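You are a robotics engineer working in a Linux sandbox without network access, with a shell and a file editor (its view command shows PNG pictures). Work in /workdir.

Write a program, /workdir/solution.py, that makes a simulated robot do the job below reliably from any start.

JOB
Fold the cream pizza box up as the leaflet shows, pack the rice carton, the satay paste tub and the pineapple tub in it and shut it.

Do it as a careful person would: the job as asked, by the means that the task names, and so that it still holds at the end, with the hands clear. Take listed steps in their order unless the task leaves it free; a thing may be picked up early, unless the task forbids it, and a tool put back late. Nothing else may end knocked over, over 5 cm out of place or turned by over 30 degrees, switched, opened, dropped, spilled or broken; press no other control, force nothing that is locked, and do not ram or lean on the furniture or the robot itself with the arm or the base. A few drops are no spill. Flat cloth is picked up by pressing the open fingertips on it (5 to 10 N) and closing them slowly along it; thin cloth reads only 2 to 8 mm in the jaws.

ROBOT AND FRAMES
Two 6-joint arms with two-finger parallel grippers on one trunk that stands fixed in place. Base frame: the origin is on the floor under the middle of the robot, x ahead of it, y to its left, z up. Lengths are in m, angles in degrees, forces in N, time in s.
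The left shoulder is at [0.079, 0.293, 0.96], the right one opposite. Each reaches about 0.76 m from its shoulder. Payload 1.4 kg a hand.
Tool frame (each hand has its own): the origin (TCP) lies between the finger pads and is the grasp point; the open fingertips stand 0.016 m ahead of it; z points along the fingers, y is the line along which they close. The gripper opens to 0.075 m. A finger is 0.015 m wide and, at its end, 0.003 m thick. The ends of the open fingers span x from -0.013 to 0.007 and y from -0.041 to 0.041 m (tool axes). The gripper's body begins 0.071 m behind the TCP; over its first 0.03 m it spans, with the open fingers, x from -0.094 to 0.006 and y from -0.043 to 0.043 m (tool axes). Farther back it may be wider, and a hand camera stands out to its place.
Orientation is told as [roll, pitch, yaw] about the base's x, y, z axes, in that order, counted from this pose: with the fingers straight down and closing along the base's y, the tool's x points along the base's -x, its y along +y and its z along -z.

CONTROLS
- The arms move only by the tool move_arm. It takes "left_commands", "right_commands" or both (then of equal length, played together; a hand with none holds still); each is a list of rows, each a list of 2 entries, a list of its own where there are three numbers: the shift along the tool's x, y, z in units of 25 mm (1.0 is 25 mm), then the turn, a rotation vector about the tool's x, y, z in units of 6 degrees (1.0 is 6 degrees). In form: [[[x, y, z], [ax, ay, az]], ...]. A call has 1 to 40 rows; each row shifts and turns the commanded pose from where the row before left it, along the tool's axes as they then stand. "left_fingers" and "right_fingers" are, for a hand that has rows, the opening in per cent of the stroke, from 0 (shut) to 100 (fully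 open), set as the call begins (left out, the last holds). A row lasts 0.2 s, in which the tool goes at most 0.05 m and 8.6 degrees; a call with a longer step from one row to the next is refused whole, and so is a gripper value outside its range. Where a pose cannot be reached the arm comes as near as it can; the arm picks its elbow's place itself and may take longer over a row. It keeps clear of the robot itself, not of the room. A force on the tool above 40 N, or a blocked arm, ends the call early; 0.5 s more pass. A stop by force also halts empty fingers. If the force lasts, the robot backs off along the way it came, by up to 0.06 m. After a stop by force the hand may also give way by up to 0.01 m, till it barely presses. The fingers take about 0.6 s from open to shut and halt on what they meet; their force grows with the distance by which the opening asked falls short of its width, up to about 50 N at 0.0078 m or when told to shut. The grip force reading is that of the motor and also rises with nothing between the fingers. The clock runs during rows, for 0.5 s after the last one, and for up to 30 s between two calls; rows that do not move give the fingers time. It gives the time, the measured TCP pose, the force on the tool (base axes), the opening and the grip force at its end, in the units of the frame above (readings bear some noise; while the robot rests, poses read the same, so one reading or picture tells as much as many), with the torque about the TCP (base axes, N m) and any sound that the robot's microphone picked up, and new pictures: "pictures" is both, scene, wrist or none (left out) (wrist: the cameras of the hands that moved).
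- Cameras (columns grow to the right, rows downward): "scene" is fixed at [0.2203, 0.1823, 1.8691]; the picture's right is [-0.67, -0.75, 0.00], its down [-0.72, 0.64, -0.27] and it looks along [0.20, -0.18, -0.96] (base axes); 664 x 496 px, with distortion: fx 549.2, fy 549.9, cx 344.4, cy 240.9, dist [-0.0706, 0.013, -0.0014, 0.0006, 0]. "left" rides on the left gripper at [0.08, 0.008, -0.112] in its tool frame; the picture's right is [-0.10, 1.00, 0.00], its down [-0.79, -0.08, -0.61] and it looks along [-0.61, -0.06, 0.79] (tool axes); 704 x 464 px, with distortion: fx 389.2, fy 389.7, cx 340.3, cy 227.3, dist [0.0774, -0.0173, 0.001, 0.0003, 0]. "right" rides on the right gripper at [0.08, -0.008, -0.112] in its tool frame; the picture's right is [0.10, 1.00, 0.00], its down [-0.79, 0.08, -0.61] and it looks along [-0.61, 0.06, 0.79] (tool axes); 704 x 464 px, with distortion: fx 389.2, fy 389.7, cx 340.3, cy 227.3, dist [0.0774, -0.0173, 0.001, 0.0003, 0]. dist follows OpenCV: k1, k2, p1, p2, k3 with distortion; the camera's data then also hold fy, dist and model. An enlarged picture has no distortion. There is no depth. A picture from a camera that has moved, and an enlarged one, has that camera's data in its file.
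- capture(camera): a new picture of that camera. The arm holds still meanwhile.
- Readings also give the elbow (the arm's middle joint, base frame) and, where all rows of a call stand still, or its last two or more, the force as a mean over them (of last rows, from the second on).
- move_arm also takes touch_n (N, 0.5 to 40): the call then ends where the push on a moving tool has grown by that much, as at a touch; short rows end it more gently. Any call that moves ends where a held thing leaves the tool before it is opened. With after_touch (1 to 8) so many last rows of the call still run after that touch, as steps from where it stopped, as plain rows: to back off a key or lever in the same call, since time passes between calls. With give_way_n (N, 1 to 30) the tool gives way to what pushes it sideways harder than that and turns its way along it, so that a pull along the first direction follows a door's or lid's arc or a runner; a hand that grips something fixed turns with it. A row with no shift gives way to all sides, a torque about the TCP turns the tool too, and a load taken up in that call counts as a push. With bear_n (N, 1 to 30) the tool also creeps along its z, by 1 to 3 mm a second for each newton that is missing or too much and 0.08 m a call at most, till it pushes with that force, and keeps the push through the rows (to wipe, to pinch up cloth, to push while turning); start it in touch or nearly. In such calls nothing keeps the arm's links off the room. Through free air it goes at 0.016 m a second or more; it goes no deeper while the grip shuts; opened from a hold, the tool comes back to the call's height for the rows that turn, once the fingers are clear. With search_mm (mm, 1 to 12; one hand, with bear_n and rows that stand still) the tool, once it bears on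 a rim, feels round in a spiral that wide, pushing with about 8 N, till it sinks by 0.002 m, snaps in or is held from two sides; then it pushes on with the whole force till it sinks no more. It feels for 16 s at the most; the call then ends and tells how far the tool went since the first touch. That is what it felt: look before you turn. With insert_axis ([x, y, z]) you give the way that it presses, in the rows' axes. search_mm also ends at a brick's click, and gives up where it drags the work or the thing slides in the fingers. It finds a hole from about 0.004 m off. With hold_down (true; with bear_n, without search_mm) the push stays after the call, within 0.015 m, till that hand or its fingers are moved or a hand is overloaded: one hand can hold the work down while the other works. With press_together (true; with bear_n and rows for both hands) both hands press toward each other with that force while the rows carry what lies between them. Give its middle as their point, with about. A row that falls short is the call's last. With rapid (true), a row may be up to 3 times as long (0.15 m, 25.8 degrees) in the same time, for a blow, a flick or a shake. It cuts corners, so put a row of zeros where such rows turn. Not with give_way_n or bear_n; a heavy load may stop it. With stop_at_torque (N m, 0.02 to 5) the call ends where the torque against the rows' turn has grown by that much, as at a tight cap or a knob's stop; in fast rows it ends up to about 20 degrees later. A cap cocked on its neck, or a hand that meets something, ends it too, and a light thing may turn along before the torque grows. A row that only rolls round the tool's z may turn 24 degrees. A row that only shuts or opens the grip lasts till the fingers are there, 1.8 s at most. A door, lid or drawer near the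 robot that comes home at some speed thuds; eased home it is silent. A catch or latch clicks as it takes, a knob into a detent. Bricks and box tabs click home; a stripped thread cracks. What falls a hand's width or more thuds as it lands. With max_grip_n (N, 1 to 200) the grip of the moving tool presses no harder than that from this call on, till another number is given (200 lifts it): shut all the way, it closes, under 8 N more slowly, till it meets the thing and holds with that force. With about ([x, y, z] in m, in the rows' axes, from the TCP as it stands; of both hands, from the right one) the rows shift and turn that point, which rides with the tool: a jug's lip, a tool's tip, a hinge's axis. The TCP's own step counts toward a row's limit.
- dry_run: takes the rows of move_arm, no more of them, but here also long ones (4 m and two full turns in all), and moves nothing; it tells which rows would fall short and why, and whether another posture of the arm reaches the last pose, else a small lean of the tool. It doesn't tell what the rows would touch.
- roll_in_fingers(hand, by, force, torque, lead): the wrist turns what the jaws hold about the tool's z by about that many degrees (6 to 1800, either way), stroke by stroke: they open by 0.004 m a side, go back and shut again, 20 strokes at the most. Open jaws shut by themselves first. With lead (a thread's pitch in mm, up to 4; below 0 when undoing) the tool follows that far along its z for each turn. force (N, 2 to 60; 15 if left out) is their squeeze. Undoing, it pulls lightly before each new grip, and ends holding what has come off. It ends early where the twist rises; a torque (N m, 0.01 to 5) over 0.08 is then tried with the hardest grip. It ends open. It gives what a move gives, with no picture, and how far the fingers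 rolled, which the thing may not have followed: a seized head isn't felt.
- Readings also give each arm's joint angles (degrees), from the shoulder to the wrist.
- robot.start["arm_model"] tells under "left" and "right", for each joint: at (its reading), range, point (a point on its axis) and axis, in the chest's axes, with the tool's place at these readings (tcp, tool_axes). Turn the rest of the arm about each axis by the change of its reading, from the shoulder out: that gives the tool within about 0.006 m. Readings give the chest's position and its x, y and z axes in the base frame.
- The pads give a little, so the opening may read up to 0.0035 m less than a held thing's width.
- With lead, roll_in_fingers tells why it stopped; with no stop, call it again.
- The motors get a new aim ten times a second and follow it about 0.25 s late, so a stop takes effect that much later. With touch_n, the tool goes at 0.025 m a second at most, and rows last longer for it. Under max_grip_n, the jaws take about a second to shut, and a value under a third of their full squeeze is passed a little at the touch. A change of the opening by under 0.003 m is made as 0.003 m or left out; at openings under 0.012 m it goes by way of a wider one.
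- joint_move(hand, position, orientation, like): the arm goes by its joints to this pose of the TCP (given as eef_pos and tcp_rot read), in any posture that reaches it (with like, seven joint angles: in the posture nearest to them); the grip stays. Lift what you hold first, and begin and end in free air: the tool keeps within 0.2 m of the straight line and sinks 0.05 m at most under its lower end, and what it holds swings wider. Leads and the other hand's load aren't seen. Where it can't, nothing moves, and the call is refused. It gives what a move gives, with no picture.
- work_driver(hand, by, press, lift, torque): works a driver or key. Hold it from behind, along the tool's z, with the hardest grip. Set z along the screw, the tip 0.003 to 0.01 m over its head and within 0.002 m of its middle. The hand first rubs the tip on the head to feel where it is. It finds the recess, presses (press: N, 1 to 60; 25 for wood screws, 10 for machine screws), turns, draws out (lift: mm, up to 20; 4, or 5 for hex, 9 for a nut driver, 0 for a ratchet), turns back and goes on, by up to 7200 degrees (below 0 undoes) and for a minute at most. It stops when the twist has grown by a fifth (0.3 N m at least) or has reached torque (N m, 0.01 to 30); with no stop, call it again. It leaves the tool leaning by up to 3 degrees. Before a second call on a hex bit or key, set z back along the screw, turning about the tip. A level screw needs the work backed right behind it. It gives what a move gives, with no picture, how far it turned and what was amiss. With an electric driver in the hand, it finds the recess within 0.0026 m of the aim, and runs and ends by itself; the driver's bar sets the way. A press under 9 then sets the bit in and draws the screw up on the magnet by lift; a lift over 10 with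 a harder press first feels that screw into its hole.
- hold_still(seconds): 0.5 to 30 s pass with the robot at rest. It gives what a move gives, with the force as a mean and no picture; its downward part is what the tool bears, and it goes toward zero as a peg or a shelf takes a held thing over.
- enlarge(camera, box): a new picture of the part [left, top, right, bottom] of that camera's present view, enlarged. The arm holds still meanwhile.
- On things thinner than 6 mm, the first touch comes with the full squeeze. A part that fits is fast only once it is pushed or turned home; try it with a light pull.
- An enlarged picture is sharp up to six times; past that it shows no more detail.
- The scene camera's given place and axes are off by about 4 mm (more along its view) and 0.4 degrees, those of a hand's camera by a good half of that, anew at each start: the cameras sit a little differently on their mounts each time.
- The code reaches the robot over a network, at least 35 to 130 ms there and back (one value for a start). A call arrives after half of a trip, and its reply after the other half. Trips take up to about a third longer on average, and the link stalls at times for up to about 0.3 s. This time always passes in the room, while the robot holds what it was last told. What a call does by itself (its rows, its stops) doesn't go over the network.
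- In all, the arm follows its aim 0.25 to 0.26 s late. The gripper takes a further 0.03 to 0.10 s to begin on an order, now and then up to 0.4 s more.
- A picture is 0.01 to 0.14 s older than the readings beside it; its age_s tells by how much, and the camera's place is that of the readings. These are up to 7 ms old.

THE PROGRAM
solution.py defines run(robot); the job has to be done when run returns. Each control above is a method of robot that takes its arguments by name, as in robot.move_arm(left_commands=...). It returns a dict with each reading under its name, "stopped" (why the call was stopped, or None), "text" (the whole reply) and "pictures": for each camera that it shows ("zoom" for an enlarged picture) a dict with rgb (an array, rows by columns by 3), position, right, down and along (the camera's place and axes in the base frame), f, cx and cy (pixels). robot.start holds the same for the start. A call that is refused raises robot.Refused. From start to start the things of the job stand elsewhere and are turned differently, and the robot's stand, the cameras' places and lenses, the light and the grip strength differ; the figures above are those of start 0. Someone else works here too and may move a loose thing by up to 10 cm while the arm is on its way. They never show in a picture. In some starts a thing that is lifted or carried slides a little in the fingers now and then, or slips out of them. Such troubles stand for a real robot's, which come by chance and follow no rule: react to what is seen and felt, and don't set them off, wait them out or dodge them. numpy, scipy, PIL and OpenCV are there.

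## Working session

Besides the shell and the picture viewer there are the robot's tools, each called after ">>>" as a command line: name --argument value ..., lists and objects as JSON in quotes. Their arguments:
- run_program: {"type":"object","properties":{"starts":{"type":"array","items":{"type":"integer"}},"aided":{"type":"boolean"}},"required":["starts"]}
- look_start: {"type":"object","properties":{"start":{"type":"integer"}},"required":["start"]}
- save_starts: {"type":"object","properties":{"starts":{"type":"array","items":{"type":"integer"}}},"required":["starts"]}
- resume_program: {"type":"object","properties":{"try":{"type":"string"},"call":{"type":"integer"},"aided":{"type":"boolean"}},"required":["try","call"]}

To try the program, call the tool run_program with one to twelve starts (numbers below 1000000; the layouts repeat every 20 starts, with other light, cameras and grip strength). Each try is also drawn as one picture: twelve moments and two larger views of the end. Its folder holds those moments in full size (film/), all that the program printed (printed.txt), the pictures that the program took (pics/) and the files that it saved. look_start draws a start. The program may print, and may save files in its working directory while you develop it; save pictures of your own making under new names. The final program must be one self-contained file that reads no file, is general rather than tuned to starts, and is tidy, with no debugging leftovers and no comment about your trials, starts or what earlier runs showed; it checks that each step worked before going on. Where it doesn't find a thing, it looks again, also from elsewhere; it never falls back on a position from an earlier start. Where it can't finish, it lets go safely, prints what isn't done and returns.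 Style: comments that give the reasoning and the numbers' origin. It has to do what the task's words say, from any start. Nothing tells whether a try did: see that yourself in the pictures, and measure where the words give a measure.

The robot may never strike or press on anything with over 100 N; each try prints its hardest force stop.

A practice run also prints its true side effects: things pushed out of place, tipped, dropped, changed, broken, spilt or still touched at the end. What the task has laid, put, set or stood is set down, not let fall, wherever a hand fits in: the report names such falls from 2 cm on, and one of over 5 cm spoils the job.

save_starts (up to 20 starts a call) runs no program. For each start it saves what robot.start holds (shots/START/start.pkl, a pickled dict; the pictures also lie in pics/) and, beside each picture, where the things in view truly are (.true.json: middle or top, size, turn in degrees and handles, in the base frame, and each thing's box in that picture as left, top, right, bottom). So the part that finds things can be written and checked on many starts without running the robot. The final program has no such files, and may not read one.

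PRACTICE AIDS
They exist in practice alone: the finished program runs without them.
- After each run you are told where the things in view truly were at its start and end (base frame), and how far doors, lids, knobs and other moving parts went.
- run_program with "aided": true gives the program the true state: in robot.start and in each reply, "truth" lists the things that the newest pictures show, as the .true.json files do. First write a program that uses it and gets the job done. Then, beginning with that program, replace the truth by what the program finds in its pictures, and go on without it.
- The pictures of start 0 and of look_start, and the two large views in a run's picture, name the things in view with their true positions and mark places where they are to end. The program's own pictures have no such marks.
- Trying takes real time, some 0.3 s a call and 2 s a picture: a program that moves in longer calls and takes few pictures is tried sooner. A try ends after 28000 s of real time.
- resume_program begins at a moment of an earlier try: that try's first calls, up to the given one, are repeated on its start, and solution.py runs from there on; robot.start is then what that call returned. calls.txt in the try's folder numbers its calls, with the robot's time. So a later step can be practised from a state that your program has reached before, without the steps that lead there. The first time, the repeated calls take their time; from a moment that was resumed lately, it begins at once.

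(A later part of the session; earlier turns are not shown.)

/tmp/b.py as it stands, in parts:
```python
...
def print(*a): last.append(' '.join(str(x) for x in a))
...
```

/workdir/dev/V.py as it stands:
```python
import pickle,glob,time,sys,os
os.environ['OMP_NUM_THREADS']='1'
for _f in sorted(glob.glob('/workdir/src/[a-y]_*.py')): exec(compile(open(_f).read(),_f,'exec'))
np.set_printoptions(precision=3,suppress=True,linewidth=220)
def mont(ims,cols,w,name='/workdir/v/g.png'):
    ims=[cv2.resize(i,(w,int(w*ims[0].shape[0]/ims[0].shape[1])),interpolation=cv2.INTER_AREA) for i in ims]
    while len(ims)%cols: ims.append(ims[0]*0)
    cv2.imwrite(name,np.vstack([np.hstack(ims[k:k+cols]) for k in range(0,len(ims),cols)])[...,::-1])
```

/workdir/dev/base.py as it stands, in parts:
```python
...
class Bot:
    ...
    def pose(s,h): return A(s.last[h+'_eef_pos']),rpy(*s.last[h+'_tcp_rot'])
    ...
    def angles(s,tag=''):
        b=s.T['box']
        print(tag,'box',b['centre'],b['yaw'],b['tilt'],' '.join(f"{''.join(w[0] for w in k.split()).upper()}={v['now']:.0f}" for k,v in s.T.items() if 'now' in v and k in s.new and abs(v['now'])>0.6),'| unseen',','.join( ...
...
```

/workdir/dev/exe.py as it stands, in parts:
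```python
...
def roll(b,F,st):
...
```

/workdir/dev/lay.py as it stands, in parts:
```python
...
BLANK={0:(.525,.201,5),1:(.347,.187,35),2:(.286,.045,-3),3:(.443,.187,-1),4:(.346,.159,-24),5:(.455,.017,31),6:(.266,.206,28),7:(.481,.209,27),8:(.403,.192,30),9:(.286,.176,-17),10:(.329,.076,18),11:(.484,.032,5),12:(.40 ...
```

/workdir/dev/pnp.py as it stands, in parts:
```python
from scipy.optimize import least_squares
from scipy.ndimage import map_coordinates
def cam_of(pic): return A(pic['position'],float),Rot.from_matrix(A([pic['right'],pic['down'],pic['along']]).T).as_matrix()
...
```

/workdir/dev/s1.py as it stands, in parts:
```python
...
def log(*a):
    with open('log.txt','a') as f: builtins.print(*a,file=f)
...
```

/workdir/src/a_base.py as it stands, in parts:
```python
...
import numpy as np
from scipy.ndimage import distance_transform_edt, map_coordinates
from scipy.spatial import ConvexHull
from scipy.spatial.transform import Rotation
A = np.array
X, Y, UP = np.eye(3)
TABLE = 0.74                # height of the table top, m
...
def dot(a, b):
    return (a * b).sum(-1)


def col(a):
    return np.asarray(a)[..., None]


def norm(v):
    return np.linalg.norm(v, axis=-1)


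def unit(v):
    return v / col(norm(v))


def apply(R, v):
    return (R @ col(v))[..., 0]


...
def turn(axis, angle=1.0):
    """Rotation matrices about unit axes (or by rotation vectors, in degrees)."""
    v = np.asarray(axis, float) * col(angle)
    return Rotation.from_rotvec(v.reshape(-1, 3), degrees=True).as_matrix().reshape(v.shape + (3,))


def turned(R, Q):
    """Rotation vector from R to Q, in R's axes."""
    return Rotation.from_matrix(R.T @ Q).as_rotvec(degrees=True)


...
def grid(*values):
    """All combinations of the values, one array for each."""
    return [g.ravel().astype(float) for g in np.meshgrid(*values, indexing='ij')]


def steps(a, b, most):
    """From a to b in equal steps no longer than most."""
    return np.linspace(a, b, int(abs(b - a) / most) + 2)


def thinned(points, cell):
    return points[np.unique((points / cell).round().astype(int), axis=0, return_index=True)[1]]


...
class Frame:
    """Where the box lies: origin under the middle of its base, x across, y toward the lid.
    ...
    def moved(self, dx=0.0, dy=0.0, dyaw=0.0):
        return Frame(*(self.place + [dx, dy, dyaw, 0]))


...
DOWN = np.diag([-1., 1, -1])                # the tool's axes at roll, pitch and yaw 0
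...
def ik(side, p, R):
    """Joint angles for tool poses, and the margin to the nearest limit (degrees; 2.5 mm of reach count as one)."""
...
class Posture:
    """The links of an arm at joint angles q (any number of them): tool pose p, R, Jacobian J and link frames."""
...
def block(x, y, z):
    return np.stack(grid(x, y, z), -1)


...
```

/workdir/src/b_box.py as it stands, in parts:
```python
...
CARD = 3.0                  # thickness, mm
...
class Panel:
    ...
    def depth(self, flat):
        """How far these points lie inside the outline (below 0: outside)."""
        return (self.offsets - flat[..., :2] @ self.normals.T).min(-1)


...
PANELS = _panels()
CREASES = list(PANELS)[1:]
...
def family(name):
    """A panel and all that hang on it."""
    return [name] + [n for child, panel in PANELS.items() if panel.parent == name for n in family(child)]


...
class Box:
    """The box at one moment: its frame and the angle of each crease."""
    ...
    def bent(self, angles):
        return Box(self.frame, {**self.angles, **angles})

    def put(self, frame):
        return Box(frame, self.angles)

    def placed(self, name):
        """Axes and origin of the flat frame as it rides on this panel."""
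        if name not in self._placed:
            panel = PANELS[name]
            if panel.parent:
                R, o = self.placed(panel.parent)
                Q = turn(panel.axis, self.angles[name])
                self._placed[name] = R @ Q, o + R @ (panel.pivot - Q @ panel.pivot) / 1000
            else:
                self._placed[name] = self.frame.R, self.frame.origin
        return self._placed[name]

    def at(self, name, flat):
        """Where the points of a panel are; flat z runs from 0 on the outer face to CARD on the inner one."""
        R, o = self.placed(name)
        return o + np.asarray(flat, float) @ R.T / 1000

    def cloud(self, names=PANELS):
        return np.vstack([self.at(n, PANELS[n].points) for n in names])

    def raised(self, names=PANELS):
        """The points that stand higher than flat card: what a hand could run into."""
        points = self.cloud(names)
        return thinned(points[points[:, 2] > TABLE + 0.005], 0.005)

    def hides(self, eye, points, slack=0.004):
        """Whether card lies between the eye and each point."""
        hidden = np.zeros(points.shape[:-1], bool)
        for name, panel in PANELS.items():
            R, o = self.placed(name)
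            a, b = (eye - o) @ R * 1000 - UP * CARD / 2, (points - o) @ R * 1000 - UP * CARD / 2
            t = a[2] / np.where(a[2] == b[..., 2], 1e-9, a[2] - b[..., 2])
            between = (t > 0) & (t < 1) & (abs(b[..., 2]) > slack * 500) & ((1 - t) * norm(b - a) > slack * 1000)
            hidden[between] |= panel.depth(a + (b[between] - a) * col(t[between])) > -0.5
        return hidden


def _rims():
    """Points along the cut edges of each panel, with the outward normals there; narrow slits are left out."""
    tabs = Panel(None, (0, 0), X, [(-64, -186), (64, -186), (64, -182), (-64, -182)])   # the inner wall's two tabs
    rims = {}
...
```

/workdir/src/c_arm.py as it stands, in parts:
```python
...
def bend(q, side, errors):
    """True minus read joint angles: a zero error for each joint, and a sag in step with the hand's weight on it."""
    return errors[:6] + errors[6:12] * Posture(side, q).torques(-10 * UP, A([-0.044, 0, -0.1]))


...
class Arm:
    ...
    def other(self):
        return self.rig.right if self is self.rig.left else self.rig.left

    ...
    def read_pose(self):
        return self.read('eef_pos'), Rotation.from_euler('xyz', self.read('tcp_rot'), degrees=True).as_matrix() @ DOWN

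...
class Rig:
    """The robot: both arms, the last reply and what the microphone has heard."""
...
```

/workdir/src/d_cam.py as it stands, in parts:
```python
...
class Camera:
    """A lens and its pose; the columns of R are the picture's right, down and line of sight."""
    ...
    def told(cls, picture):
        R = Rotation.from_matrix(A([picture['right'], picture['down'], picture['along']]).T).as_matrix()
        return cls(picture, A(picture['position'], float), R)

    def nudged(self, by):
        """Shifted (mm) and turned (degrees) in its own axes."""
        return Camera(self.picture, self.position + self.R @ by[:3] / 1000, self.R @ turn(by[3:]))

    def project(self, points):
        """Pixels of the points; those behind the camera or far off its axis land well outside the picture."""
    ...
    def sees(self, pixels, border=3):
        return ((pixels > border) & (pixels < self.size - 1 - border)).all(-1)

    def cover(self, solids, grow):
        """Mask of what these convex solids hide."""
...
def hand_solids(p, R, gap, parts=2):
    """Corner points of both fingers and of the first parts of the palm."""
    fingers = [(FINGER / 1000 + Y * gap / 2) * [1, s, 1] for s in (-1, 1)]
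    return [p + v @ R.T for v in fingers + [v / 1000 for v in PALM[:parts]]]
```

View /workdir/v/g.png

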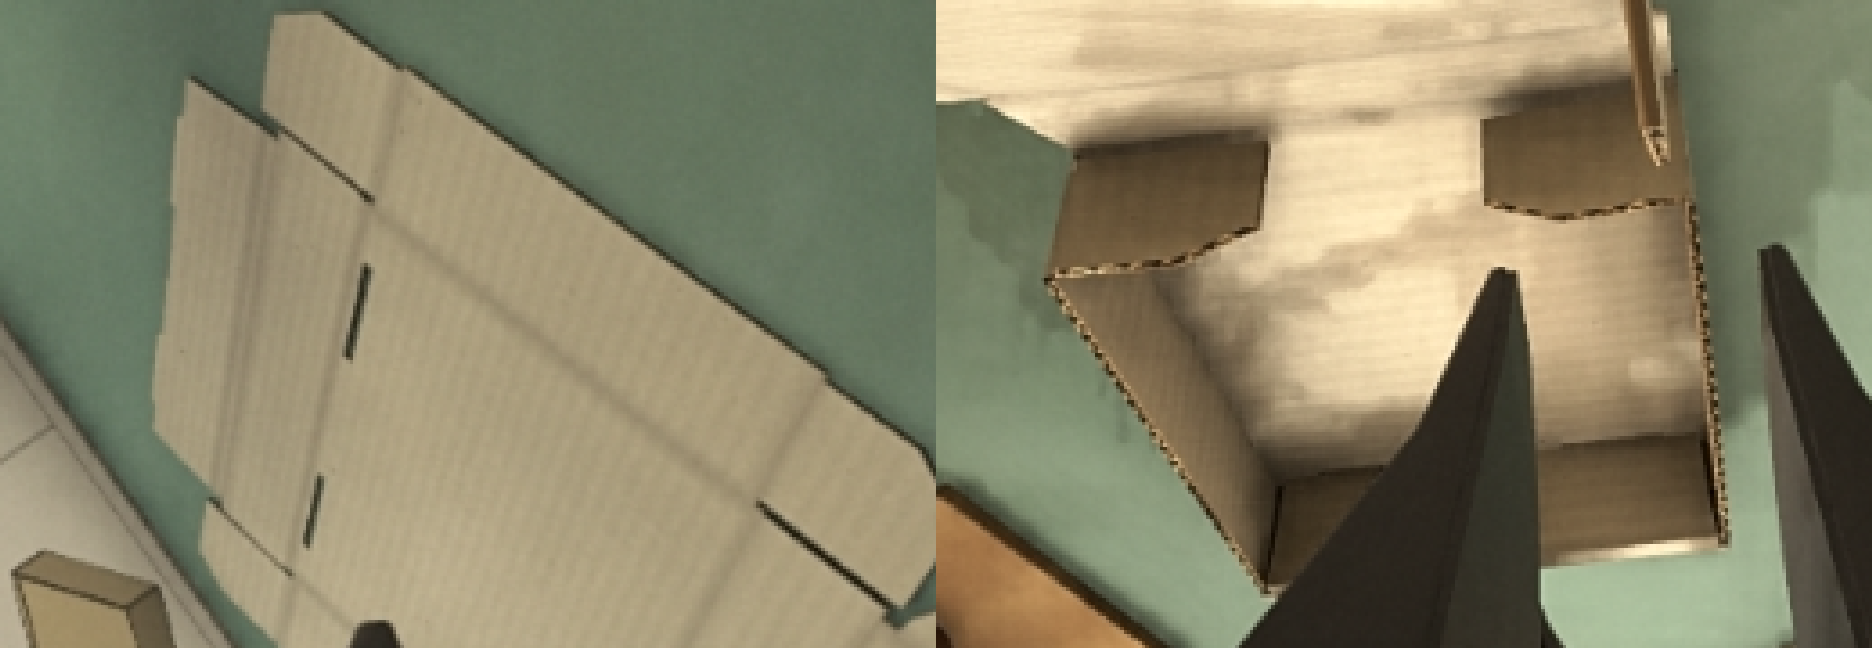

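```bash
cd /workdir/src; python3 - <<'EOF'
s=open('b_box.py').read()
i=s.index("    def placed(self, name):")
s=s[:i]+'''    def placed(self, name):
        """Axes and origin of the flat frame as it rides on this panel. Angles may be arrays: many boxes at once."""
        if name not in self._placed:
            panel = PANELS[name]
            if panel.parent:
                R, o = self.placed(panel.parent)
                Q = turn(panel.axis, self.angles[name])
                self._placed[name] = R @ Q, o + apply(R, panel.pivot - Q @ panel.pivot) / 1000
            else:
                self._placed[name] = self.frame.R, self.frame.origin
        return self._placed[name]

    def along(self, name, direction):
        return apply(self.placed(name)[0], np.asarray(direction, float))

    def at(self, name, flat):
        """Where a point of a panel is; flat z runs from 0 on the outer face to CARD on the inner one."""
        return self.placed(name)[1] + self.along(name, flat) / 1000

    def cloud(self, names=PANELS):
        return np.vstack([self.at(n, PANELS[n].points) for n in names])

    def raised(self, names=PANELS):
        """The points that stand higher than flat card: what a hand could run into."""
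        points = self.cloud(names)
        return thinned(points[points[:, 2] > TABLE + 0.005], 0.005)

    def solids(self):
        return [self.at(n, np.c_[p.outline, np.full(len(p.outline), CARD / 2)]) for n, p in PANELS.items()]

    def hides(self, eye, points, names=PANELS):
        """Whether one of these panels lies between the eye and each point; card within 2 mm of a point is its own."""
        hidden = np.zeros(points.shape[:-1], bool)
        for name in names:
            R, o = self.placed(name)
            a, b = (eye - o) @ R * 1000 - UP * CARD / 2, (points - o) @ R * 1000 - UP * CARD / 2
            behind = (a[2] * b[..., 2] < 0) & (abs(b[..., 2]) > 2)
            b = b[behind]
            hidden[behind] |= PANELS[name].depth(a + (b - a) * col(a[2] / (a[2] - b[:, 2]))) > -1
        return hidden


def _edges():
    """For each panel, points 4 mm apart on its cut edges and on its own crease, the direction from each into the
    panel, and which of them are on the crease. Slits, and the inner wall's two tabs, are left out."""
    edges = {}
    for name in CREASES:
        panel, rows = PANELS[name], []
        for a, b, n in zip(panel.outline, np.roll(panel.outline, -1, 0), panel.normals):
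            count = int(norm(b - a) / 4)
            for p in a + (b - a) * col((np.arange(count) + 0.5) / max(count, 1)):
                crease = norm(np.cross(A([*p, CARD / 2]) - panel.pivot, panel.axis)) < 0.6
                slit = any(other.depth(p + n * d) > 0 for other in PANELS.values() for d in (1, 2.5))
                if crease or not (slit or (p[1] < -181 and 25 < abs(p[0]) < 65)):
                    rows.append((*p, CARD / 2, *-n, 0, crease))
        edges[name] = A(rows)[:, :3], A(rows)[:, 3:6], A(rows)[:, 6] > 0
    return edges


EDGES = _edges()

'''
open('b_box.py','w').write(s)
EOF
cat >> d_cam.py <<'EOF'

TRUNK = block((-0.1, 0.165), (-0.39, 0.39), (0.8, 0.865))     # the plate that the arms stand on

# Hues as log(red/green), log(blue/green), counted from the table's own, which takes out a camera's colour cast.
CARD_HUE, BOARD_HUE = (0.24, -0.03), (0.43, -0.24)


class View:
    """A picture, sorted into table, card and the rest. solids is what of the robot may be in the way."""

    def __init__(self, camera, solids, tint=None):
        self.camera, self.open = camera, ~camera.cover(solids, 6)
        rgb = cv2.GaussianBlur(camera.picture['rgb'].astype(np.float32), (0, 0), 0.8) + 2
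        hue = np.log(rgb[..., ::2] / rgb[..., 1:2])
        lit = self.open & (rgb[..., 1] > 22) & (rgb.max(-1) < 254)
        if tint is None:            # the table is the greenest large surface
            green = hue[lit & (abs(hue + 0.17) < 0.19).all(-1)]
            tint = np.median(green[green[:, 0] <= np.percentile(green[:, 0], 25)], 0) if len(green) else A([-.14, -.18])
        like = hue[lit & (abs(hue - tint) < 0.06).all(-1)]
        self.tint = np.median(like, 0) if len(like) > 5000 else tint
        self.hue, self.light = hue - self.tint, np.log(rgb[..., 1])
        red, blue = np.moveaxis(self.hue, -1, 0)
        self.table = lit & (abs(red) < 0.11) & (abs(blue) < 0.14)
        self.card = lit & (red > 0.15) & (red < 0.38) & (blue < 0.02) & (blue > -0.25)
        # Red beyond the table's share is nil on the table, sunlit or shaded, and mixes linearly across an edge.
        beyond = (rgb[..., 0] * np.exp(-self.tint[0]) - rgb[..., 1]) / np.expm1(CARD_HUE[0])
        self.rise = self._slope(beyond) / cv2.GaussianBlur(rgb[..., 1], (0, 0), 5)[..., None]
        self.shade = self._slope(self.light)

    @staticmethod
    def _slope(image):
        return np.stack([cv2.Sobel(image.astype(np.float32), cv2.CV_32F, *d, scale=1 / 8) for d in ((1, 0), (0, 1))], -1)

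    def like(self, hue, within):
        return self.open & (norm(self.hue - hue) < within)

    def read(self, image, pixels):
        """The image at these pixels; nil outside it."""
        flat = pixels.reshape(-1, 2).astype(np.float32)
        flat = np.resize(flat, (len(flat) // 1000 + 1, 1000, 2))
        values = cv2.remap(image.astype(np.float32, copy=False), flat, None, cv2.INTER_LINEAR)
        return values.reshape(-1, *image.shape[2:])[:pixels.size // 2].reshape(pixels.shape[:-1] + image.shape[2:])

    def edge(self, pixels, normals):
        """How clearly card ends at these pixels against the table, and how clearly the shade changes there."""
        against_table = -dot(self.read(self.rise, pixels), normals) * self.read(self.table, pixels + 4 * normals)
        return np.maximum(against_table, 0) / 0.12, abs(dot(self.read(self.shade, pixels), normals)) / 0.07


def contour(box, camera, names):
    """The named panels' edges as this camera sees them: points, pixels, outward normals in the picture, whether
    each is an outline (a crease is one only where both its panels lie to the same side), and its panel."""
    parts = []
    for name in names:
        flat, inward, crease = EDGES[name]
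        (R, o), parent = box.placed(name), box.placed(PANELS[name].parent)[0]
        points = o[..., None, :] + flat @ np.swapaxes(R, -1, -2) / 1000
        own, beside = inward @ np.swapaxes(R, -1, -2), -inward @ np.swapaxes(parent, -1, -2)
        face, sight = R[..., None, :, 2], unit(points - camera.position)
        out = unit(np.cross(np.cross(own, face), sight))
        out *= -col(np.sign(dot(out, own)))
        outline = ~crease | (dot(out, beside) < -0.15)
        # A cut face that looks up is lit and counts as card; one that looks sideways is nearly black and does not.
        counted = np.where(dot(own, sight) > 0, np.clip(0.25 - own[..., 2], 0, 1), 1)
        points = points + np.where(col(crease), out, face * col(np.sign(dot(out, face)) * (2 * counted - 1))) * CARD / 2000
        parts.append(np.broadcast_arrays(points, out, col(outline), col([CREASES.index(name)] * len(flat))))
    shape = np.broadcast_shapes(*(p[0].shape[:-2] for p in parts))
    points, out, outline, panel = (np.concatenate([np.broadcast_to(v, shape + v.shape[-2:]) for v in column], -2)
                                   for column in zip(*parts))
    pixels = camera.project(points)
    return points, pixels, unit(camera.project(points + out / 1000) - pixels + 1e-9), outline[..., 0], panel[..., 0]


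def in_sight(view, box, points, pixels, names=PANELS):
    seen = view.camera.sees(pixels, 6) & (view.read(view.open, pixels) > 0.5) & (points[..., 2] > TABLE - 0.003)
    seen[seen] = ~box.hides(view.camera.position, points[seen], names)
    return seen


def support(views, box, names, still):
    """How well the pictures bear out the named panels: about 1 for each edge point that is where the box has it,
    below 0 where there is no edge or bare table; still is the box whose other panels may hide them. Also
    returns how many points were in sight."""
    score = count = 0
    for view in views:
        points, pixels, normals, outline, _ = contour(box, view.camera, names)
        seen = outline & in_sight(view, still, points, pixels, [n for n in PANELS if box is still or n not in names])
        colour, shade = view.edge(pixels, normals)
        bare = view.read(view.table, pixels - 3 * normals) * view.read(view.table, pixels - normals)
        found = np.maximum(np.minimum(colour, 1), 0.8 * np.minimum(shade, 1) * (1 - bare))
        score, count = score + (seen * (found - 0.35 - 0.5 * bare)).sum(-1), count + seen.sum(-1)
    return score, count


def scan(views, box, ranges):
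    """Tries all angles of one crease, or of a few in a row, within the ranges given, and keeps the best."""
    names = family(next(iter(ranges)))
    values = []
    for name, (low, high) in ranges.items():        # steps that move the farthest edge by 2.5 mm
        panel = PANELS[name]
        lever = max(norm(np.cross(PANELS[n].points - panel.pivot, panel.axis)).max() for n in family(name))
        values.append(steps(low, high, np.degrees(2.5 / lever)))
    tried = dict(zip(ranges, grid(*values)))
    score = np.concatenate([support(views, box.bent({n: v[i:i + 200] for n, v in tried.items()}), names, box)[0]
                            for i in range(0, len(tried[names[0]]), 200)])
    return box.bent({name: v[score.argmax()] for name, v in tried.items()})


def refine(views, box, free, place, slack, reaches=(5, 3, 2, 2), shades=True):
    """Gauss-Newton fit of the box's edges to the pictures'.

    free: the creases that may turn, with the spread (degrees) of their prior; place: that of x, y, yaw and tilt;
    slack: that of each camera's pose (mm, degrees). reaches: how far (pixels) edges are sought, round by round.
    Returns the box, the cameras, the number of edge points that fit, and the information matrix.
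    """
    spread = np.r_[list(free.values()), place, np.tile(np.repeat(slack, 3), len(views))] + 1e-9
    first, n, x = box, len(free), np.zeros(len(spread))
    cameras = [view.camera for view in views]
    for reach in reaches:
        rows, misses = [], []
        for k, (view, camera) in enumerate(zip(views, cameras)):
            points, pixels, normals, outline, panel = contour(box, camera, CREASES)
            seen = outline & view.camera.sees(pixels, 6) & (view.read(view.open, pixels) > 0.5)
            seen[seen] = ~box.hides(camera.position, points[seen])
            points, pixels, normals, panel = points[seen], pixels[seen], normals[seen], panel[seen]
            offsets = np.arange(-reach - 1.5, reach + 1.6, 0.5)
            colour, shade = view.edge(pixels[:, None] + normals[:, None] * col(offsets), normals[:, None])
            strength = np.where(col(colour.max(1, initial=0) > 0.6), colour, shade * shades)
            best = (np.minimum(strength, 2 + strength / 5) * np.exp(-(offsets / (reach + 1)) ** 2)).argmax(1)
            peak = strength ** 4 * (abs(offsets - col(offsets[best])) < 1.6)
            found = strength[np.arange(len(best)), best] > 0.6
            pull = np.stack([dot(camera.project(points + d * 1e-4) - pixels, normals) for d in np.eye(3)], -1) * 1e4

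            def swing(axis, through):       # pixels per degree
                return np.radians(dot(pull, np.cross(axis, points - through)))

            J = np.zeros((len(points), len(x)))
            for i, name in enumerate(free):
                J[:, i] = swing(box.along(name, PANELS[name].axis), box.at(name, PANELS[name].pivot)) * \
                    np.isin(panel, [CREASES.index(m) for m in family(name)])
            J[:, n:n + 4] = np.c_[pull[:, :2], swing(UP, box.frame.origin), swing(box.frame.ex, box.frame.at(0, -88, 0))]
            J[:, n + 4 + 6 * k:][:, :6] = -np.c_[pull @ camera.R / 1000, A([swing(a, camera.position)
                                                                           for a in camera.R.T]).T]
            rows.append(J[found])
            misses.append(dot(peak[found], offsets) / peak[found].sum(1))
        J, miss, change = np.vstack(rows) * spread, np.concatenate(misses), np.zeros(len(x))
        for _ in range(4):      # neighbouring points err alike, so each counts as if good to 1.5 pixels only
            weight = 1 / (1 + ((miss - J @ change) / (0.3 * reach)) ** 2) / max(1.5, reach / 2) ** 2
            information = J.T @ (J * col(weight))
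            change = np.linalg.solve(information + np.eye(len(x)), J.T @ (weight * miss) - x / spread)
        x = x + change * spread
        box = Box(Frame(*first.frame.place + x[n:n + 4]), first.angles).bent({m: first[m] + d for m, d in zip(free, x)})
        cameras = [view.camera.nudged(d) for view, d in zip(views, x[n + 4:].reshape(-1, 6))]
    return box, cameras, int((abs(miss - J @ change) < 1).sum()), information / np.outer(spread, spread)


# A map of the table from above, for finding things that may be anywhere.
CELL, MAP_CORNER, MAP_SIZE = 0.004, A([0.0, -0.6]), (240, 330)


def from_above(view, image, height):
    """The image laid on a level plane at this height; rows run along x."""
    cells = np.stack(np.meshgrid(*map(np.arange, MAP_SIZE), indexing='ij'), -1) * CELL + MAP_CORNER
    return view.read(image, view.camera.project(np.dstack([cells, np.full(MAP_SIZE, height)])))


def stencil(shapes, ring, size=91):
    """+1 inside these convex outlines (m, about the middle), as much below 0 in a ring round them; sums to 0."""
    inside = np.zeros((2 * size + 1,) * 2, np.uint8)
    for shape in shapes:
        cv2.fillConvexPoly(inside, cv2.convexHull(((shape[:, 1::-1] / CELL + size) * 16).astype(np.int32)), 1, shift=4)
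    around = (inside == 0) & (cv2.distanceTransform(1 - inside, cv2.DIST_L2, 3) <= ring / CELL)
    return (inside / inside.sum() - around / around.sum()).astype(np.float32) / 2


def best_place(score_at, yaws, near=None, within=9.0):
    """The best (score, x, y, yaw) in the maps that score_at gives for each yaw."""
    cells = np.stack(np.meshgrid(*map(np.arange, MAP_SIZE), indexing='ij'), -1) * CELL + MAP_CORNER
    allowed = True if near is None else norm(cells - near[:2]) < within
    best = (-9.0,)
    for yaw in yaws:
        score = np.where(allowed, score_at(yaw), -9)
        best = max(best, (float(score.max()), *cells.reshape(-1, 2)[score.argmax()], yaw))
    return best


def matched(signal, pattern):
    return cv2.filter2D(signal, -1, pattern, borderType=cv2.BORDER_CONSTANT)


def seek_box(views, box, swing, within):
    """Finds the box, folded as it is, within this distance and turn of where it was. Returns it and a score to 1."""
    signals = [from_above(view, 1.0 * view.card - view.table, TABLE + CARD / 1000) for view in views]

    def score_at(yaw):
        there, total = box.put(box.frame.moved(dyaw=yaw)), 0
        for view, signal in zip(views, signals):
            eye = view.camera.position
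            shadows = [eye + (s - eye) * col((eye[2] - TABLE - CARD / 1000) / np.maximum(eye[2] - s[:, 2], 0.03))
                       for s in there.solids()]
            total = total + matched(signal, stencil([s[:, :2] - box.frame.place[:2] for s in shadows], 0.025))
        return total / len(views)

    score, x, y, yaw = best_place(score_at, np.arange(-swing, swing + 1, 3), box.frame.place, within)
    return box.put(Frame(x, y, box.frame.place[2] + yaw, box.frame.place[3])), score

EOF
cat > /tmp/e.py <<'EOF'
exec(open('/workdir/dev/V.py').read())
def draw(view,box,cam=None):
    v=view.camera.picture['rgb'].copy(); cam=cam or view.camera
    P,uv,n,o,_=contour(box,cam,CREASES); ok=o&in_sight(view,box,P,uv)
    v[~view.open]//=2
    for a in uv[ok]: cv2.circle(v,tuple(int(z*16) for z in a),20,(255,0,0),-1,shift=4)
    return v
ims=[]
for s in (6,4,13):
    rec=pickle.load(open(f'/workdir/runs/059_start{s}/rec.pkl','rb')); t=time.time()
    v=View(Camera.told(rec[0]['pic']),[TRUNK]); box,sc=seek_box([v],Box(Frame(.4,.15,0)),180,.6); print(s,box.frame.place,sc,time.time()-t)
    box,c,n,_=refine([v],box,{},(.01,.01,3,0),(0,0),shades=False); print(box.frame.place,n); ims.append(cv2.resize(draw(v,box),(704,464)))
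    for r in rec[1:]:
        t=time.time(); h=r['cam']; p=A(r['reply'][h+'_eef_pos']); R=Rotation.from_euler('xyz',r['reply'][h+'_tcp_rot'],degrees=True).as_matrix()@DOWN
        v=View(Camera.told(r['pic']),hand_solids(p,R,0)+[TRUNK]); b2,sc=seek_box([v],box,9,.09)
        Q=box.frame.R@b2.frame.R.T; c0=v.camera; v.camera=Camera(r['pic'],box.frame.origin+Q@(c0.position-b2.frame.origin),Q@c0.R)
        _,(c,),n,I=refine([v],box,{},(0,0,0,0),(25,4),(20,12,7,4,2,2),False); sd=np.sqrt(np.diag(np.linalg.inv(I[4:,4:]+1e-6*np.eye(6))))
        P,uv,nn,o,_=contour(box,c,CREASES); tot=(o&in_sight(v,box,P,uv)).sum()
        print(h,v.tint,round(sc,2),(b2.frame.place-box.frame.place)[:3],n,tot,((c.position-c0.position)*1000).round(),turned(c0.R,c.R).round(1),sd.round(2),round(time.time()-t,1))
        if n<.7*tot: ims.append(draw(v,box,c))
mont(ims[:12],3,600)
EOF
python3 /tmp/e.py
```

```text
6 [ 0.268  0.212 27.     0.   ] 0.42126592993736267 0.9111266136169434
[ 0.267  0.213 27.972  0.   ] 169
left [-0.153 -0.094] 0.34 [-0.003 -0.001  0.   ] 78 119 [6. 7. 3.] [ 0.8 -0.5  1.4] [6.25 6.24 1.38 1.11 0.82 0.15] 0.1
left [-0.14  -0.097] 0.33 [-0.003 -0.009  0.   ] 104 113 [5. 8. 1.] [-0.5  0.3  1.3] [1.24 3.84 0.66 0.53 0.2  0.29] 0.1
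left [-0.167 -0.1  ] 0.33 [-0.003 -0.025  3.   ] 119 150 [ 3. 14. -0.] [-0.6  0.3  2.1] [4.7  4.68 1.05 0.65 0.59 0.07] 0.1
left [-0.161 -0.098] 0.32 [-0.003 -0.013  0.   ] 115 144 [4. 8. 2.] [-0.4  0.1  2. ] [2.54 1.84 0.4  0.37 0.44 0.1 ] 0.1
left [-0.164 -0.092] 0.39 [ 0.009 -0.001  0.   ] 105 140 [6. 5. 4.] [ 0.6 -1.1  1.1] [4.97 1.68 3.54 0.25 0.79 0.23] 0.1
left [-0.14  -0.093] 0.34 [ 0.005 -0.017  0.   ] 75 100 [5. 8. 2.] [ 0.4 -1.8  0.2] [2.16 1.93 0.85 0.34 0.32 0.15] 0.1
left [-0.155 -0.103] 0.49 [-0.015 -0.025  0.   ] 171 207 [5. 8. 1.] [ 0.4 -2.5  0.4] [2.65 1.69 1.81 0.31 0.31 0.23] 0.1
left [-0.147 -0.095] 0.27 [0.005 0.007 3.   ] 95 133 [15.  3.  8.] [ 0.9 -2.5 -0.9] [7.4  5.62 2.72 1.33 1.49 1.17] 0.1
right [-0.164 -0.111] 0.45 [ 0.005 -0.005 -3.   ] 151 190 [ 4.  2. -1.] [ 0.4  0.4 -1.4] [1.47 1.33 0.86 0.21 0.25 0.12] 0.1
right [-0.155 -0.113] 0.43 [ 0.017  0.011 -6.   ] 154 304 [10. -0. -4.] [ 2.   0.3 -2.6] [1.18 2.6  0.98 0.34 0.14 0.16] 0.1
right [-0.159 -0.113] 0.47 [ 0.045  0.023 -9.   ] 76 231 [ 22. -46.  12.] [-3.5  7.3 -3.1] [5.83 5.49 5.32 0.74 0.78 0.21] 0.1
right [-0.157 -0.113] 0.51 [ 0.053  0.039 -9.   ] 194 357 [9. 3. 1.] [ 1.7  2.7 -2.9] [2.22 2.98 1.89 0.27 0.16 0.15] 0.1
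right [-0.162 -0.108] 0.64 [ 0.009  0.015 -3.   ] 216 361 [10.  6. -2.] [ 1.1  2.3 -0.7] [2.33 1.52 0.72 0.21 0.19 0.33] 0.1
right [-0.162 -0.118] 0.45 [ 0.001  0.011 -6.   ] 191 260 [ 9.  8. -2.] [ 0.2  3.  -0.3] [1.16 1.48 0.41 0.17 0.12 0.24] 0.1
right [-0.152 -0.128] 0.45 [ 0.009  0.011 -6.   ] 104 137 [ 8. 14. -9.] [-0.6  3.9 -1.1] [3.12 6.98 3.03 1.07 0.4  0.13] 0.1
right [-0.155 -0.118] 0.41 [ 0.009  0.007 -9.   ] 141 171 [ 9. 15. -5.] [-0.   4.8 -2.2] [2.19 1.86 1.5  0.36 0.25 0.2 ] 0.1
4 [  0.356   0.188 -24.      0.   ] 0.6933957934379578 0.881000280380249
[  0.356   0.187 -24.127   0.   ] 164
left [-0.213 -0.161] 0.35 [-0.02  -0.043  3.   ] 158 166 [ 9. 23. -3.] [-2.   0.6  0.8] [2.   1.88 0.27 0.3  0.32 0.14] 0.1
left [-0.202 -0.18 ] 0.59 [-0.024 -0.023  0.   ] 218 251 [ 9. 21. -6.] [-2.4  1.  -0.6] [0.95 1.06 0.26 0.15 0.11 0.06] 0.1
left [-0.219 -0.14 ] 0.45 [-0.024 -0.039 -3.   ] 112 191 [ 9. 20. -3.] [-2.7  0.  -0. ] [2.25 4.14 0.64 0.49 0.29 0.22] 0.1
left [-0.213 -0.154] 0.38 [-0.016 -0.019  0.   ] 133 156 [ 6. 24.  0.] [ 0.7  1.6 -0.3] [3.02 1.46 0.3  0.24 0.5  0.17] 0.1
left [-0.205 -0.172] 0.53 [-0.016 -0.031  0.   ] 241 280 [ 0. 26.  3.] [ 1.7  0.7 -0.8] [2.62 2.05 0.56 0.26 0.32 0.07] 0.1
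left [-0.203 -0.179] 0.32 [-0.008 -0.031  0.   ] 152 180 [ 1. 26.  4.] [ 1.7  0.4 -0.2] [1.37 0.94 0.42 0.2  0.22 0.16] 0.1
left [-0.198 -0.182] 0.67 [ 0.012 -0.035  0.   ] 265 339 [ 1. 24.  1.] [1.1 0.3 0.1] [1.22 1.06 0.51 0.11 0.13 0.06] 0.1
left [-0.202 -0.181] 0.69 [-0.008 -0.035  0.   ] 225 291 [ 2. 24.  2.] [0.7 1.4 0.2] [1.11 1.72 0.48 0.22 0.13 0.1 ] 0.1
right [-0.18  -0.159] 0.65 [ 0.     0.009 -3.   ] 280 350 [12. 25. -1.] [-0.2 -1.  -1.4] [0.52 0.76 0.45 0.11 0.07 0.07] 0.1
right [-0.173 -0.185] 0.58 [-0.004 -0.003 -3.   ] 262 312 [  8.  27. -11.] [-1.2 -0.8 -2.9] [1.26 1.41 0.33 0.18 0.14 0.07] 0.1
right [-0.176 -0.162] 0.51 [ 0.    -0.015  9.   ] 21 332 [-13.  71.  40.] [ 9.1 -3.5  0.6] [5.63 4.74 1.87 0.62 0.66 0.23] 0.1
right [-0.176 -0.176] 0.34 [0.048 0.013 0.   ] 99 169 [-9. 23. 11.] [-1.  -1.7 -3.2] [9.21 3.83 8.3  0.48 1.37 0.33] 0.1
right [-0.178 -0.16 ] 0.67 [0.004 0.037 0.   ] 302 375 [15. 31.  3.] [ 1.8  2.7 -1.9] [1.04 1.89 1.04 0.19 0.09 0.12] 0.1
right [-0.177 -0.163] 0.52 [-0.008 -0.011 -3.   ] 286 358 [16. 30.  1.] [ 0.9  3.  -0.6] [0.79 1.14 0.46 0.14 0.09 0.1 ] 0.1
right [-0.183 -0.154] 0.37 [-0.012 -0.015 -3.   ] 149 192 [15. 34. -2.] [ 1.5  2.6 -1.9] [3.35 1.42 1.38 0.21 0.51 0.07] 0.1
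right [-0.176 -0.161] 0.51 [-0.016 -0.015 -3.   ] 278 320 [17. 30. -1.] [1.2 2.7 0. ] [0.58 0.52 0.2  0.09 0.07 0.05] 0.1
13 [ 0.556  0.204 18.     0.   ] 0.9410294890403748 0.8524823188781738
[ 0.555  0.204 17.367  0.   ] 335
left [-0.144 -0.2  ] 0.71 [-0.003 -0.004  3.   ] 229 315 [-1.  4. -3.] [-0.  -0.9  1.3] [1.29 1.32 0.38 0.15 0.14 0.09] 0.1
left [-0.152 -0.206] 0.71 [ 0.001 -0.004  3.   ] 280 331 [ 1.  4. -0.] [-0.4 -0.5  1.5] [0.79 0.77 0.23 0.11 0.09 0.04] 0.1
left [-0.149 -0.203] 0.83 [-0.007 -0.004  3.   ] 295 354 [ 1.  3. -1.] [-1.  -0.3  1.6] [1.51 1.37 0.45 0.13 0.14 0.06] 0.1
left [-0.15  -0.209] 0.66 [-0.007 -0.008  3.   ] 245 309 [-2.  5. -3.] [-0.7 -1.4  1.4] [1.46 1.14 0.53 0.13 0.15 0.06] 0.1
left [-0.148 -0.207] 0.31 [-0.003 -0.012  0.   ] 129 139 [-2.  2. -3.] [-1.  -1.1  1.6] [1.14 2.42 0.8  0.38 0.18 0.19] 0.1
left [-0.154 -0.2  ] 0.66 [ 0.009 -0.004  3.   ] 226 296 [1. 1. 1.] [ 0.4 -1.1  1.3] [1.37 1.69 1.54 0.14 0.15 0.17] 0.1
left [-0.137 -0.208] 0.49 [ 0.005 -0.008  3.   ] 170 195 [0. 0. 1.] [ 0.7 -1.   1.3] [1.1  1.2  0.87 0.18 0.15 0.17] 0.1
left [-0.157 -0.2  ] 0.51 [0.017 0.    3.   ] 141 171 [ 2. -2.  3.] [ 0.5 -1.6  0.6] [2.68 1.31 1.79 0.29 0.4  0.23] 0.1
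right [-0.152 -0.208] 0.47 [-0.015  0.088 -9.   ] 114 328 [ 64. -82.  -8.] [ 6.8 -0.1  5.6] [6.88 5.58 6.26 0.35 0.57 0.33] 0.1
right [-0.155 -0.205] 0.49 [0.009 0.024 6.   ] 295 369 [2. 1. 5.] [ 3.7 -4.9  4.7] [0.83 0.66 0.39 0.09 0.1  0.05] 0.1
right [-0.157 -0.207] 0.52 [ 0.025  0.008 -6.   ] 90 278 [ 16. -44.   4.] [1.5 3.8 2.7] [ 4.65 17.81 11.48  1.83  0.91  0.31] 0.1
right [-0.147 -0.208] 0.39 [0.005 0.04  6.   ] 159 179 [16.  4. -3.] [ 0.4 -6.3  1.7] [3.63 3.76 9.86 0.29 0.62 0.38] 0.1
right [-0.151 -0.205] 0.38 [ 0.041 -0.008  9.   ] 57 165 [-44.  76. -26.] [-4.  -1.4  6.9] [1.92 6.05 6.93 0.61 0.54 0.41] 0.1
right [-0.155 -0.207] 0.48 [ 0.021  0.02  -6.   ] 201 245 [ -4.  -7. -10.] [ 0.6 -1.2  6.9] [2.12 1.66 1.72 0.18 0.21 0.24] 0.1
right [-0.156 -0.209] 0.54 [ 0.009  0.016 -3.   ] 178 213 [  9. -13. -12.] [-0.2  0.1  5.1] [4.01 1.25 2.15 0.24 0.47 0.28] 0.1
right [-0.149 -0.213] 0.7 [-0.015  0.04   6.   ] 261 331 [  9. -13. -12.] [-0.8 -0.3  4.9] [1.54 1.42 1.95 0.1  0.18 0.11] 0.1
```

```bash
cd /workdir/src; python3 - <<'EOF'
s=open('b_box.py').read()
s=s.replace('''            b = b[behind]
            hidden[behind] |= PANELS[name].depth(a + (b - a) * col(a[2] / (a[2] - b[:, 2]))) > -1
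''','''            a, b = np.broadcast_to(a, b.shape)[behind], b[behind]
            hidden[behind] |= PANELS[name].depth(a + (b - a) * col(a[:, 2] / (a[:, 2] - b[:, 2]))) > -1
''').replace("behind = (a[2] * b[..., 2] < 0)","behind = (a[..., 2] * b[..., 2] < 0)")
open('b_box.py','w').write(s)
s=open('a_base.py').read()
s=s.replace("from scipy.ndimage import distance_transform_edt, map_coordinates\n","from scipy.optimize import least_squares\n")
open('a_base.py','w').write(s)
EOF
cat > e_eyes.py <<'EOF'

# ------------------------------------------------------------------------------------------------- calibration
# The hands and their cameras lie up to some degrees from where they are read. The flat blank is a pattern of known
# shape, so pictures of it from many postures tell each arm's errors, and with them where its fingertips truly are.

ERROR_SPREAD = np.r_[[2.5] * 6, 0.1, 0.4, 0.6, 1.0, 0.6, 0.3, [2.2] * 3, [0.22] * 3]    # prior, from the robot's data
SCENE_SPREAD = A([4, 4, 8, 0.4, 0.4, 0.4])
VIEW_NOISE = A([0.6] * 3 + [0.1] * 3)       # mm, degrees: what the error model leaves unexplained in one posture


def carried(camera, start, end):
    """The camera after what it rides on has gone from the pose start to end."""
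    Q = end[1] @ start[1].T
    return Camera(camera.picture, end[0] + Q @ (camera.position - start[0]), Q @ camera.R)


def difference(a, b):
    return np.r_[(b.position - a.position) @ a.R * 1000, turned(a.R, b.R)]


class Shot:
    """A picture with what is needed to work out its camera's true pose."""

    def __init__(self, picture, arm):
        self.told, self.arm = Camera.told(picture), arm
        self.q = arm and ik(arm.side, *arm.read_pose())[0]

    def camera(self, errors):
        if not self.arm:
            return self.told.nudged(errors)
        hand = Posture(self.arm.side, A([self.q, self.q + bend(self.q, self.arm.side, errors)]))
        return carried(self.told, *zip(hand.p, hand.R)).nudged(errors[12:])


def aim_at_blank(view, box):
    """The camera turned so that the flat blank falls where the picture has it (tried in steps of 1.5 degrees)."""
    points, pixels, normals, outline, _ = contour(box, view.camera, CREASES)
    ahead = outline & (unit(points - view.camera.position) @ view.camera.R[:, 2] > 0.55)
    points, normals = points[ahead][::3], normals[ahead][::3]
    signal = cv2.GaussianBlur(1.0 * view.card - view.table, (0, 0), 4)
    turns = np.stack(grid(*[np.arange(-r, r + 1, 1.5) for r in (12, 12, 10.5)]), -1)
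    R, eye = view.camera.R, view.camera.position
    pixels = view.camera.project(eye + (points - eye) @ R @ turn(turns) @ R.T)
    inside, outside = (view.read(signal, pixels + d * normals) for d in (-8, 8))
    score = np.minimum(inside, -outside).sum(1)
    return view.camera.nudged(np.r_[0, 0, 0, turns[score.argmax()]])


def sight_blank(view, box, rough):
    """The camera's pose as the flat blank shows it and that pose's weight, or None if too little of it fits."""
    if rough:
        view.camera = aim_at_blank(view, box)
    _, (camera,), fitting, information = refine([view], box, {}, (0, 0, 0, 0), (20, 4),
                                                (12, 8, 5, 3, 2, 2) if rough else (6, 4, 2, 2), shades=False)
    points, pixels, _, outline, _ = contour(box, camera, CREASES)
    if fitting < max(50, 0.55 * (outline & in_sight(view, box, points, pixels)).sum()):
        return None
    covariance = np.linalg.inv(information[4:, 4:] + 1e-5 * np.eye(6)) + np.diag(VIEW_NOISE ** 2)
    return camera, np.linalg.cholesky(np.linalg.inv(covariance)).T


def fit_errors(rig, sightings):
    """Both arms' errors, the scene camera's and the blank's places, from (shot, blank's frame, camera, weight)."""
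    frames = list({id(s[1]): s[1] for s in sightings}.values())
    spread = np.r_[ERROR_SPREAD, ERROR_SPREAD, SCENE_SPREAD, [0.05, 0.05, 5] * len(frames)]

    def split(x):
        x = x * spread
        return ({rig.left: x[:18], rig.right: x[18:36], None: x[36:42]},
                [f.moved(*d) for f, d in zip(frames, x[42:].reshape(-1, 3))])

    def misses(x):
        errors, moved = split(x)
        out = [x]
        for shot, frame, camera, weight in sightings:
            truly = moved[frames.index(frame)]
            seen = carried(camera, (frame.origin, frame.R), (truly.origin, truly.R))
            miss = weight @ difference(seen, shot.camera(errors[shot.arm]))
            out.append(miss / np.sqrt(1 + norm(miss) / 6))      # one bad picture must not spoil the rest
        return np.concatenate(out)

    return split(least_squares(misses, np.zeros(len(spread)), max_nfev=15, ftol=1e-4).x)

EOF
cat > /tmp/e.py <<'EOF'
exec(open('/workdir/dev/V.py').read()); exec('BOARD'+open('/workdir/dev/lay.py').read().split('BOARD')[1])
def draw(view,box,cam=None):
    v=view.camera.picture['rgb'].copy(); cam=cam or view.camera
    P,uv,n,o,_=contour(box,cam,CREASES); ok=o&in_sight(view,box,P,uv)
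    v[~view.open]//=2
    off=np.arange(-3,3.1,.5); c,_=view.edge(uv[:,None]+n[:,None]*col(off),n[:,None]); d=off[c.argmax(1)]
    for a,z,m in zip(uv[ok],d[ok],c.max(1)[ok]): cv2.circle(v,tuple(int(z*16) for z in a),24,(255,255,0) if m<.6 else (255,0,0) if z>.9 else (0,0,255) if z<-.9 else (0,255,0),-1,shift=4)
    return v
ims=[]
class Rb: pass
for s in (6,4,13):
    rec=pickle.load(open(f'/workdir/runs/059_start{s}/rec.pkl','rb')); rb=Rb(); rb.start=rec[0]['reply']; rig=Rig(rb); t=time.time()
    shots=[];views=[]
    for r in rec:
        rig.reply=r['reply']; arm={'left':rig.left,'right':rig.right}.get(r['cam']); shots.append(Shot(r['pic'],arm)); views.append(View(shots[-1].told,[TRUNK]+(hand_solids(*arm.read_pose(),0) if arm else [])))
    box,sc=seek_box(views[:1],Box(Frame(.4,.15,0)),180,.6); box=refine(views[:1],box,{},(.01,.01,3,0),(0,0),shades=False)[0]
    for rough in (True,False):
        res=[sight_blank(v,box,rough) for v in views]; S=[(sh,box.frame,*r) for sh,r in zip(shots,res) if r]
        E,(F,)=fit_errors(rig,S)
        print(s,len(S),F.place,BLANK[s],round(time.time()-t,1))
        for k in E: print('   ',E[k].round(2))
        print('   chi',[round(norm(w@difference(carried(c,(f.origin,f.R),(F.origin,F.R)),sh.camera(E[sh.arm]))),1) for sh,f,c,w in S].__repr__().replace('np.float64',''))
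        box=Box(F)
        for v,sh in zip(views,shots): v.camera=sh.camera(E[sh.arm])
    ims+=[draw(views[i],box) for i in (7,13)]
mont(ims,3,660)
EOF
python3 /tmp/e.py
```

```text
6 15 [ 0.257  0.208 28.701  0.   ] (0.266, 0.206, 28) 5.8
    [-0.13 -1.25  1.39  1.39  0.66 -0.66 -0.    0.21 -0.18  1.05  0.04 -0.   -1.44  1.64 -1.72 -0.26 -0.23 -0.13]
    [-0.02  1.03  0.3   1.63 -0.18 -3.42 -0.   -0.06 -0.35  1.16 -0.16 -0.    0.29 -1.62  3.09 -0.05  0.04 -0.02]
    [-0.15  1.02 -1.07 -0.3  -0.08 -0.53]
   chi [(0.8), (2.6), (2.0), (2.4), (1.2), (2.4), (1.6), (2.2), (1.3), (5.1), (4.2), (4.2), (1.4), (3.9), (3.3)]
6 15 [ 0.256  0.208 28.705  0.   ] (0.266, 0.206, 28) 8.7
    [-0.09 -1.27  1.45  1.44  0.65 -0.62  0.    0.21 -0.22  1.11  0.05 -0.   -1.39  1.58 -1.61 -0.26 -0.24 -0.14]
    [-0.01  1.    0.3   1.64 -0.18 -3.41  0.   -0.05 -0.35  1.16 -0.15 -0.    0.25 -1.61  3.01 -0.05  0.04 -0.02]
    [-0.19  0.98 -0.9  -0.31 -0.08 -0.53]
   chi [(0.7), (2.0), (2.0), (2.2), (1.1), (2.4), (1.6), (2.1), (1.7), (5.1), (4.2), (4.3), (1.4), (3.8), (3.2)]
4 14 [  0.347   0.158 -24.951   0.   ] (0.346, 0.159, -24) 5.7
    [ 0.92 -0.29 -0.21 -0.7   1.7   0.82  0.    0.06  0.02  0.39  0.2  -0.   -2.57 -0.07  1.18 -0.43 -0.19 -0.08]
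    [-0.45  1.2  -2.19  1.83  0.91 -1.72  0.   -0.07  0.53 -0.    0.42  0.   -1.48 -0.4  -0.92  0.1  -0.07 -0.03]
    [-1.83  3.48 -3.92 -0.42  0.18 -0.07]
   chi [(0.8), (1.1), (1.8), (2.2), (4.2), (3.9), (4.0), (2.0), (4.9), (3.4), (2.7), (3.7), (3.7), (3.9)]
4 16 [  0.348   0.157 -24.981   0.   ] (0.346, 0.159, -24) 8.8
    [ 0.95 -0.4  -0.23 -0.79  1.7   0.82  0.    0.08  0.06  0.25  0.02 -0.   -2.35  0.78  1.3  -0.35 -0.17 -0.08]
    [-0.55  1.03 -1.55  1.74  0.88 -1.77 -0.   -0.03  0.31  0.17  0.21  0.   -1.68 -0.36 -0.14  0.15 -0.03  0.  ]
    [-1.67  3.58 -3.81 -0.42  0.19 -0.05]
   chi [(0.8), (1.3), (1.9), (1.9), (3.5), (3.4), (2.3), (4.6), (2.3), (5.9), (3.5), (3.3), (3.1), (3.7), (4.1), (3.3)]
13 17 [ 0.552  0.194 16.457  0.   ] (0.555, 0.2, 17) 6.5
    [ 1.   -0.43  0.53 -0.23  0.68 -1.48 -0.    0.06 -0.04  0.11 -0.57 -0.   -1.13  1.32  0.45 -0.1  -0.13 -0.06]
    [-1.64 -0.06  0.07  3.27 -0.58  4.94 -0.    0.09 -0.04  0.18  0.04 -0.   -0.41 -1.01  1.32  0.26 -0.28 -0.15]
    [ 0.27 -1.12  5.88  0.06  0.33  0.74]
   chi [(0.9), (1.8), (1.1), (2.3), (2.9), (2.4), (1.3), (2.6), (2.0), (1.4), (2.0), (2.3), (1.6), (0.9), (1.8), (0.8), (1.2)]
13 17 [ 0.552  0.194 16.445  0.   ] (0.555, 0.2, 17) 10.3
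    [ 1.01 -0.43  0.53 -0.23  0.68 -1.48  0.    0.06 -0.04  0.11 -0.57 -0.   -1.12  1.32  0.44 -0.1  -0.14 -0.06]
    [-1.65 -0.08  0.05  3.26 -0.59  4.95  0.    0.09 -0.02  0.15  0.03 -0.   -0.37 -1.    1.27  0.26 -0.28 -0.15]
    [ 0.26 -1.09  5.91  0.06  0.33  0.75]
   chi [(0.9), (1.8), (1.1), (2.3), (2.9), (2.3), (1.3), (2.5), (2.0), (1.4), (2.0), (2.3), (1.6), (0.9), (1.8), (0.7), (1.3)]
```

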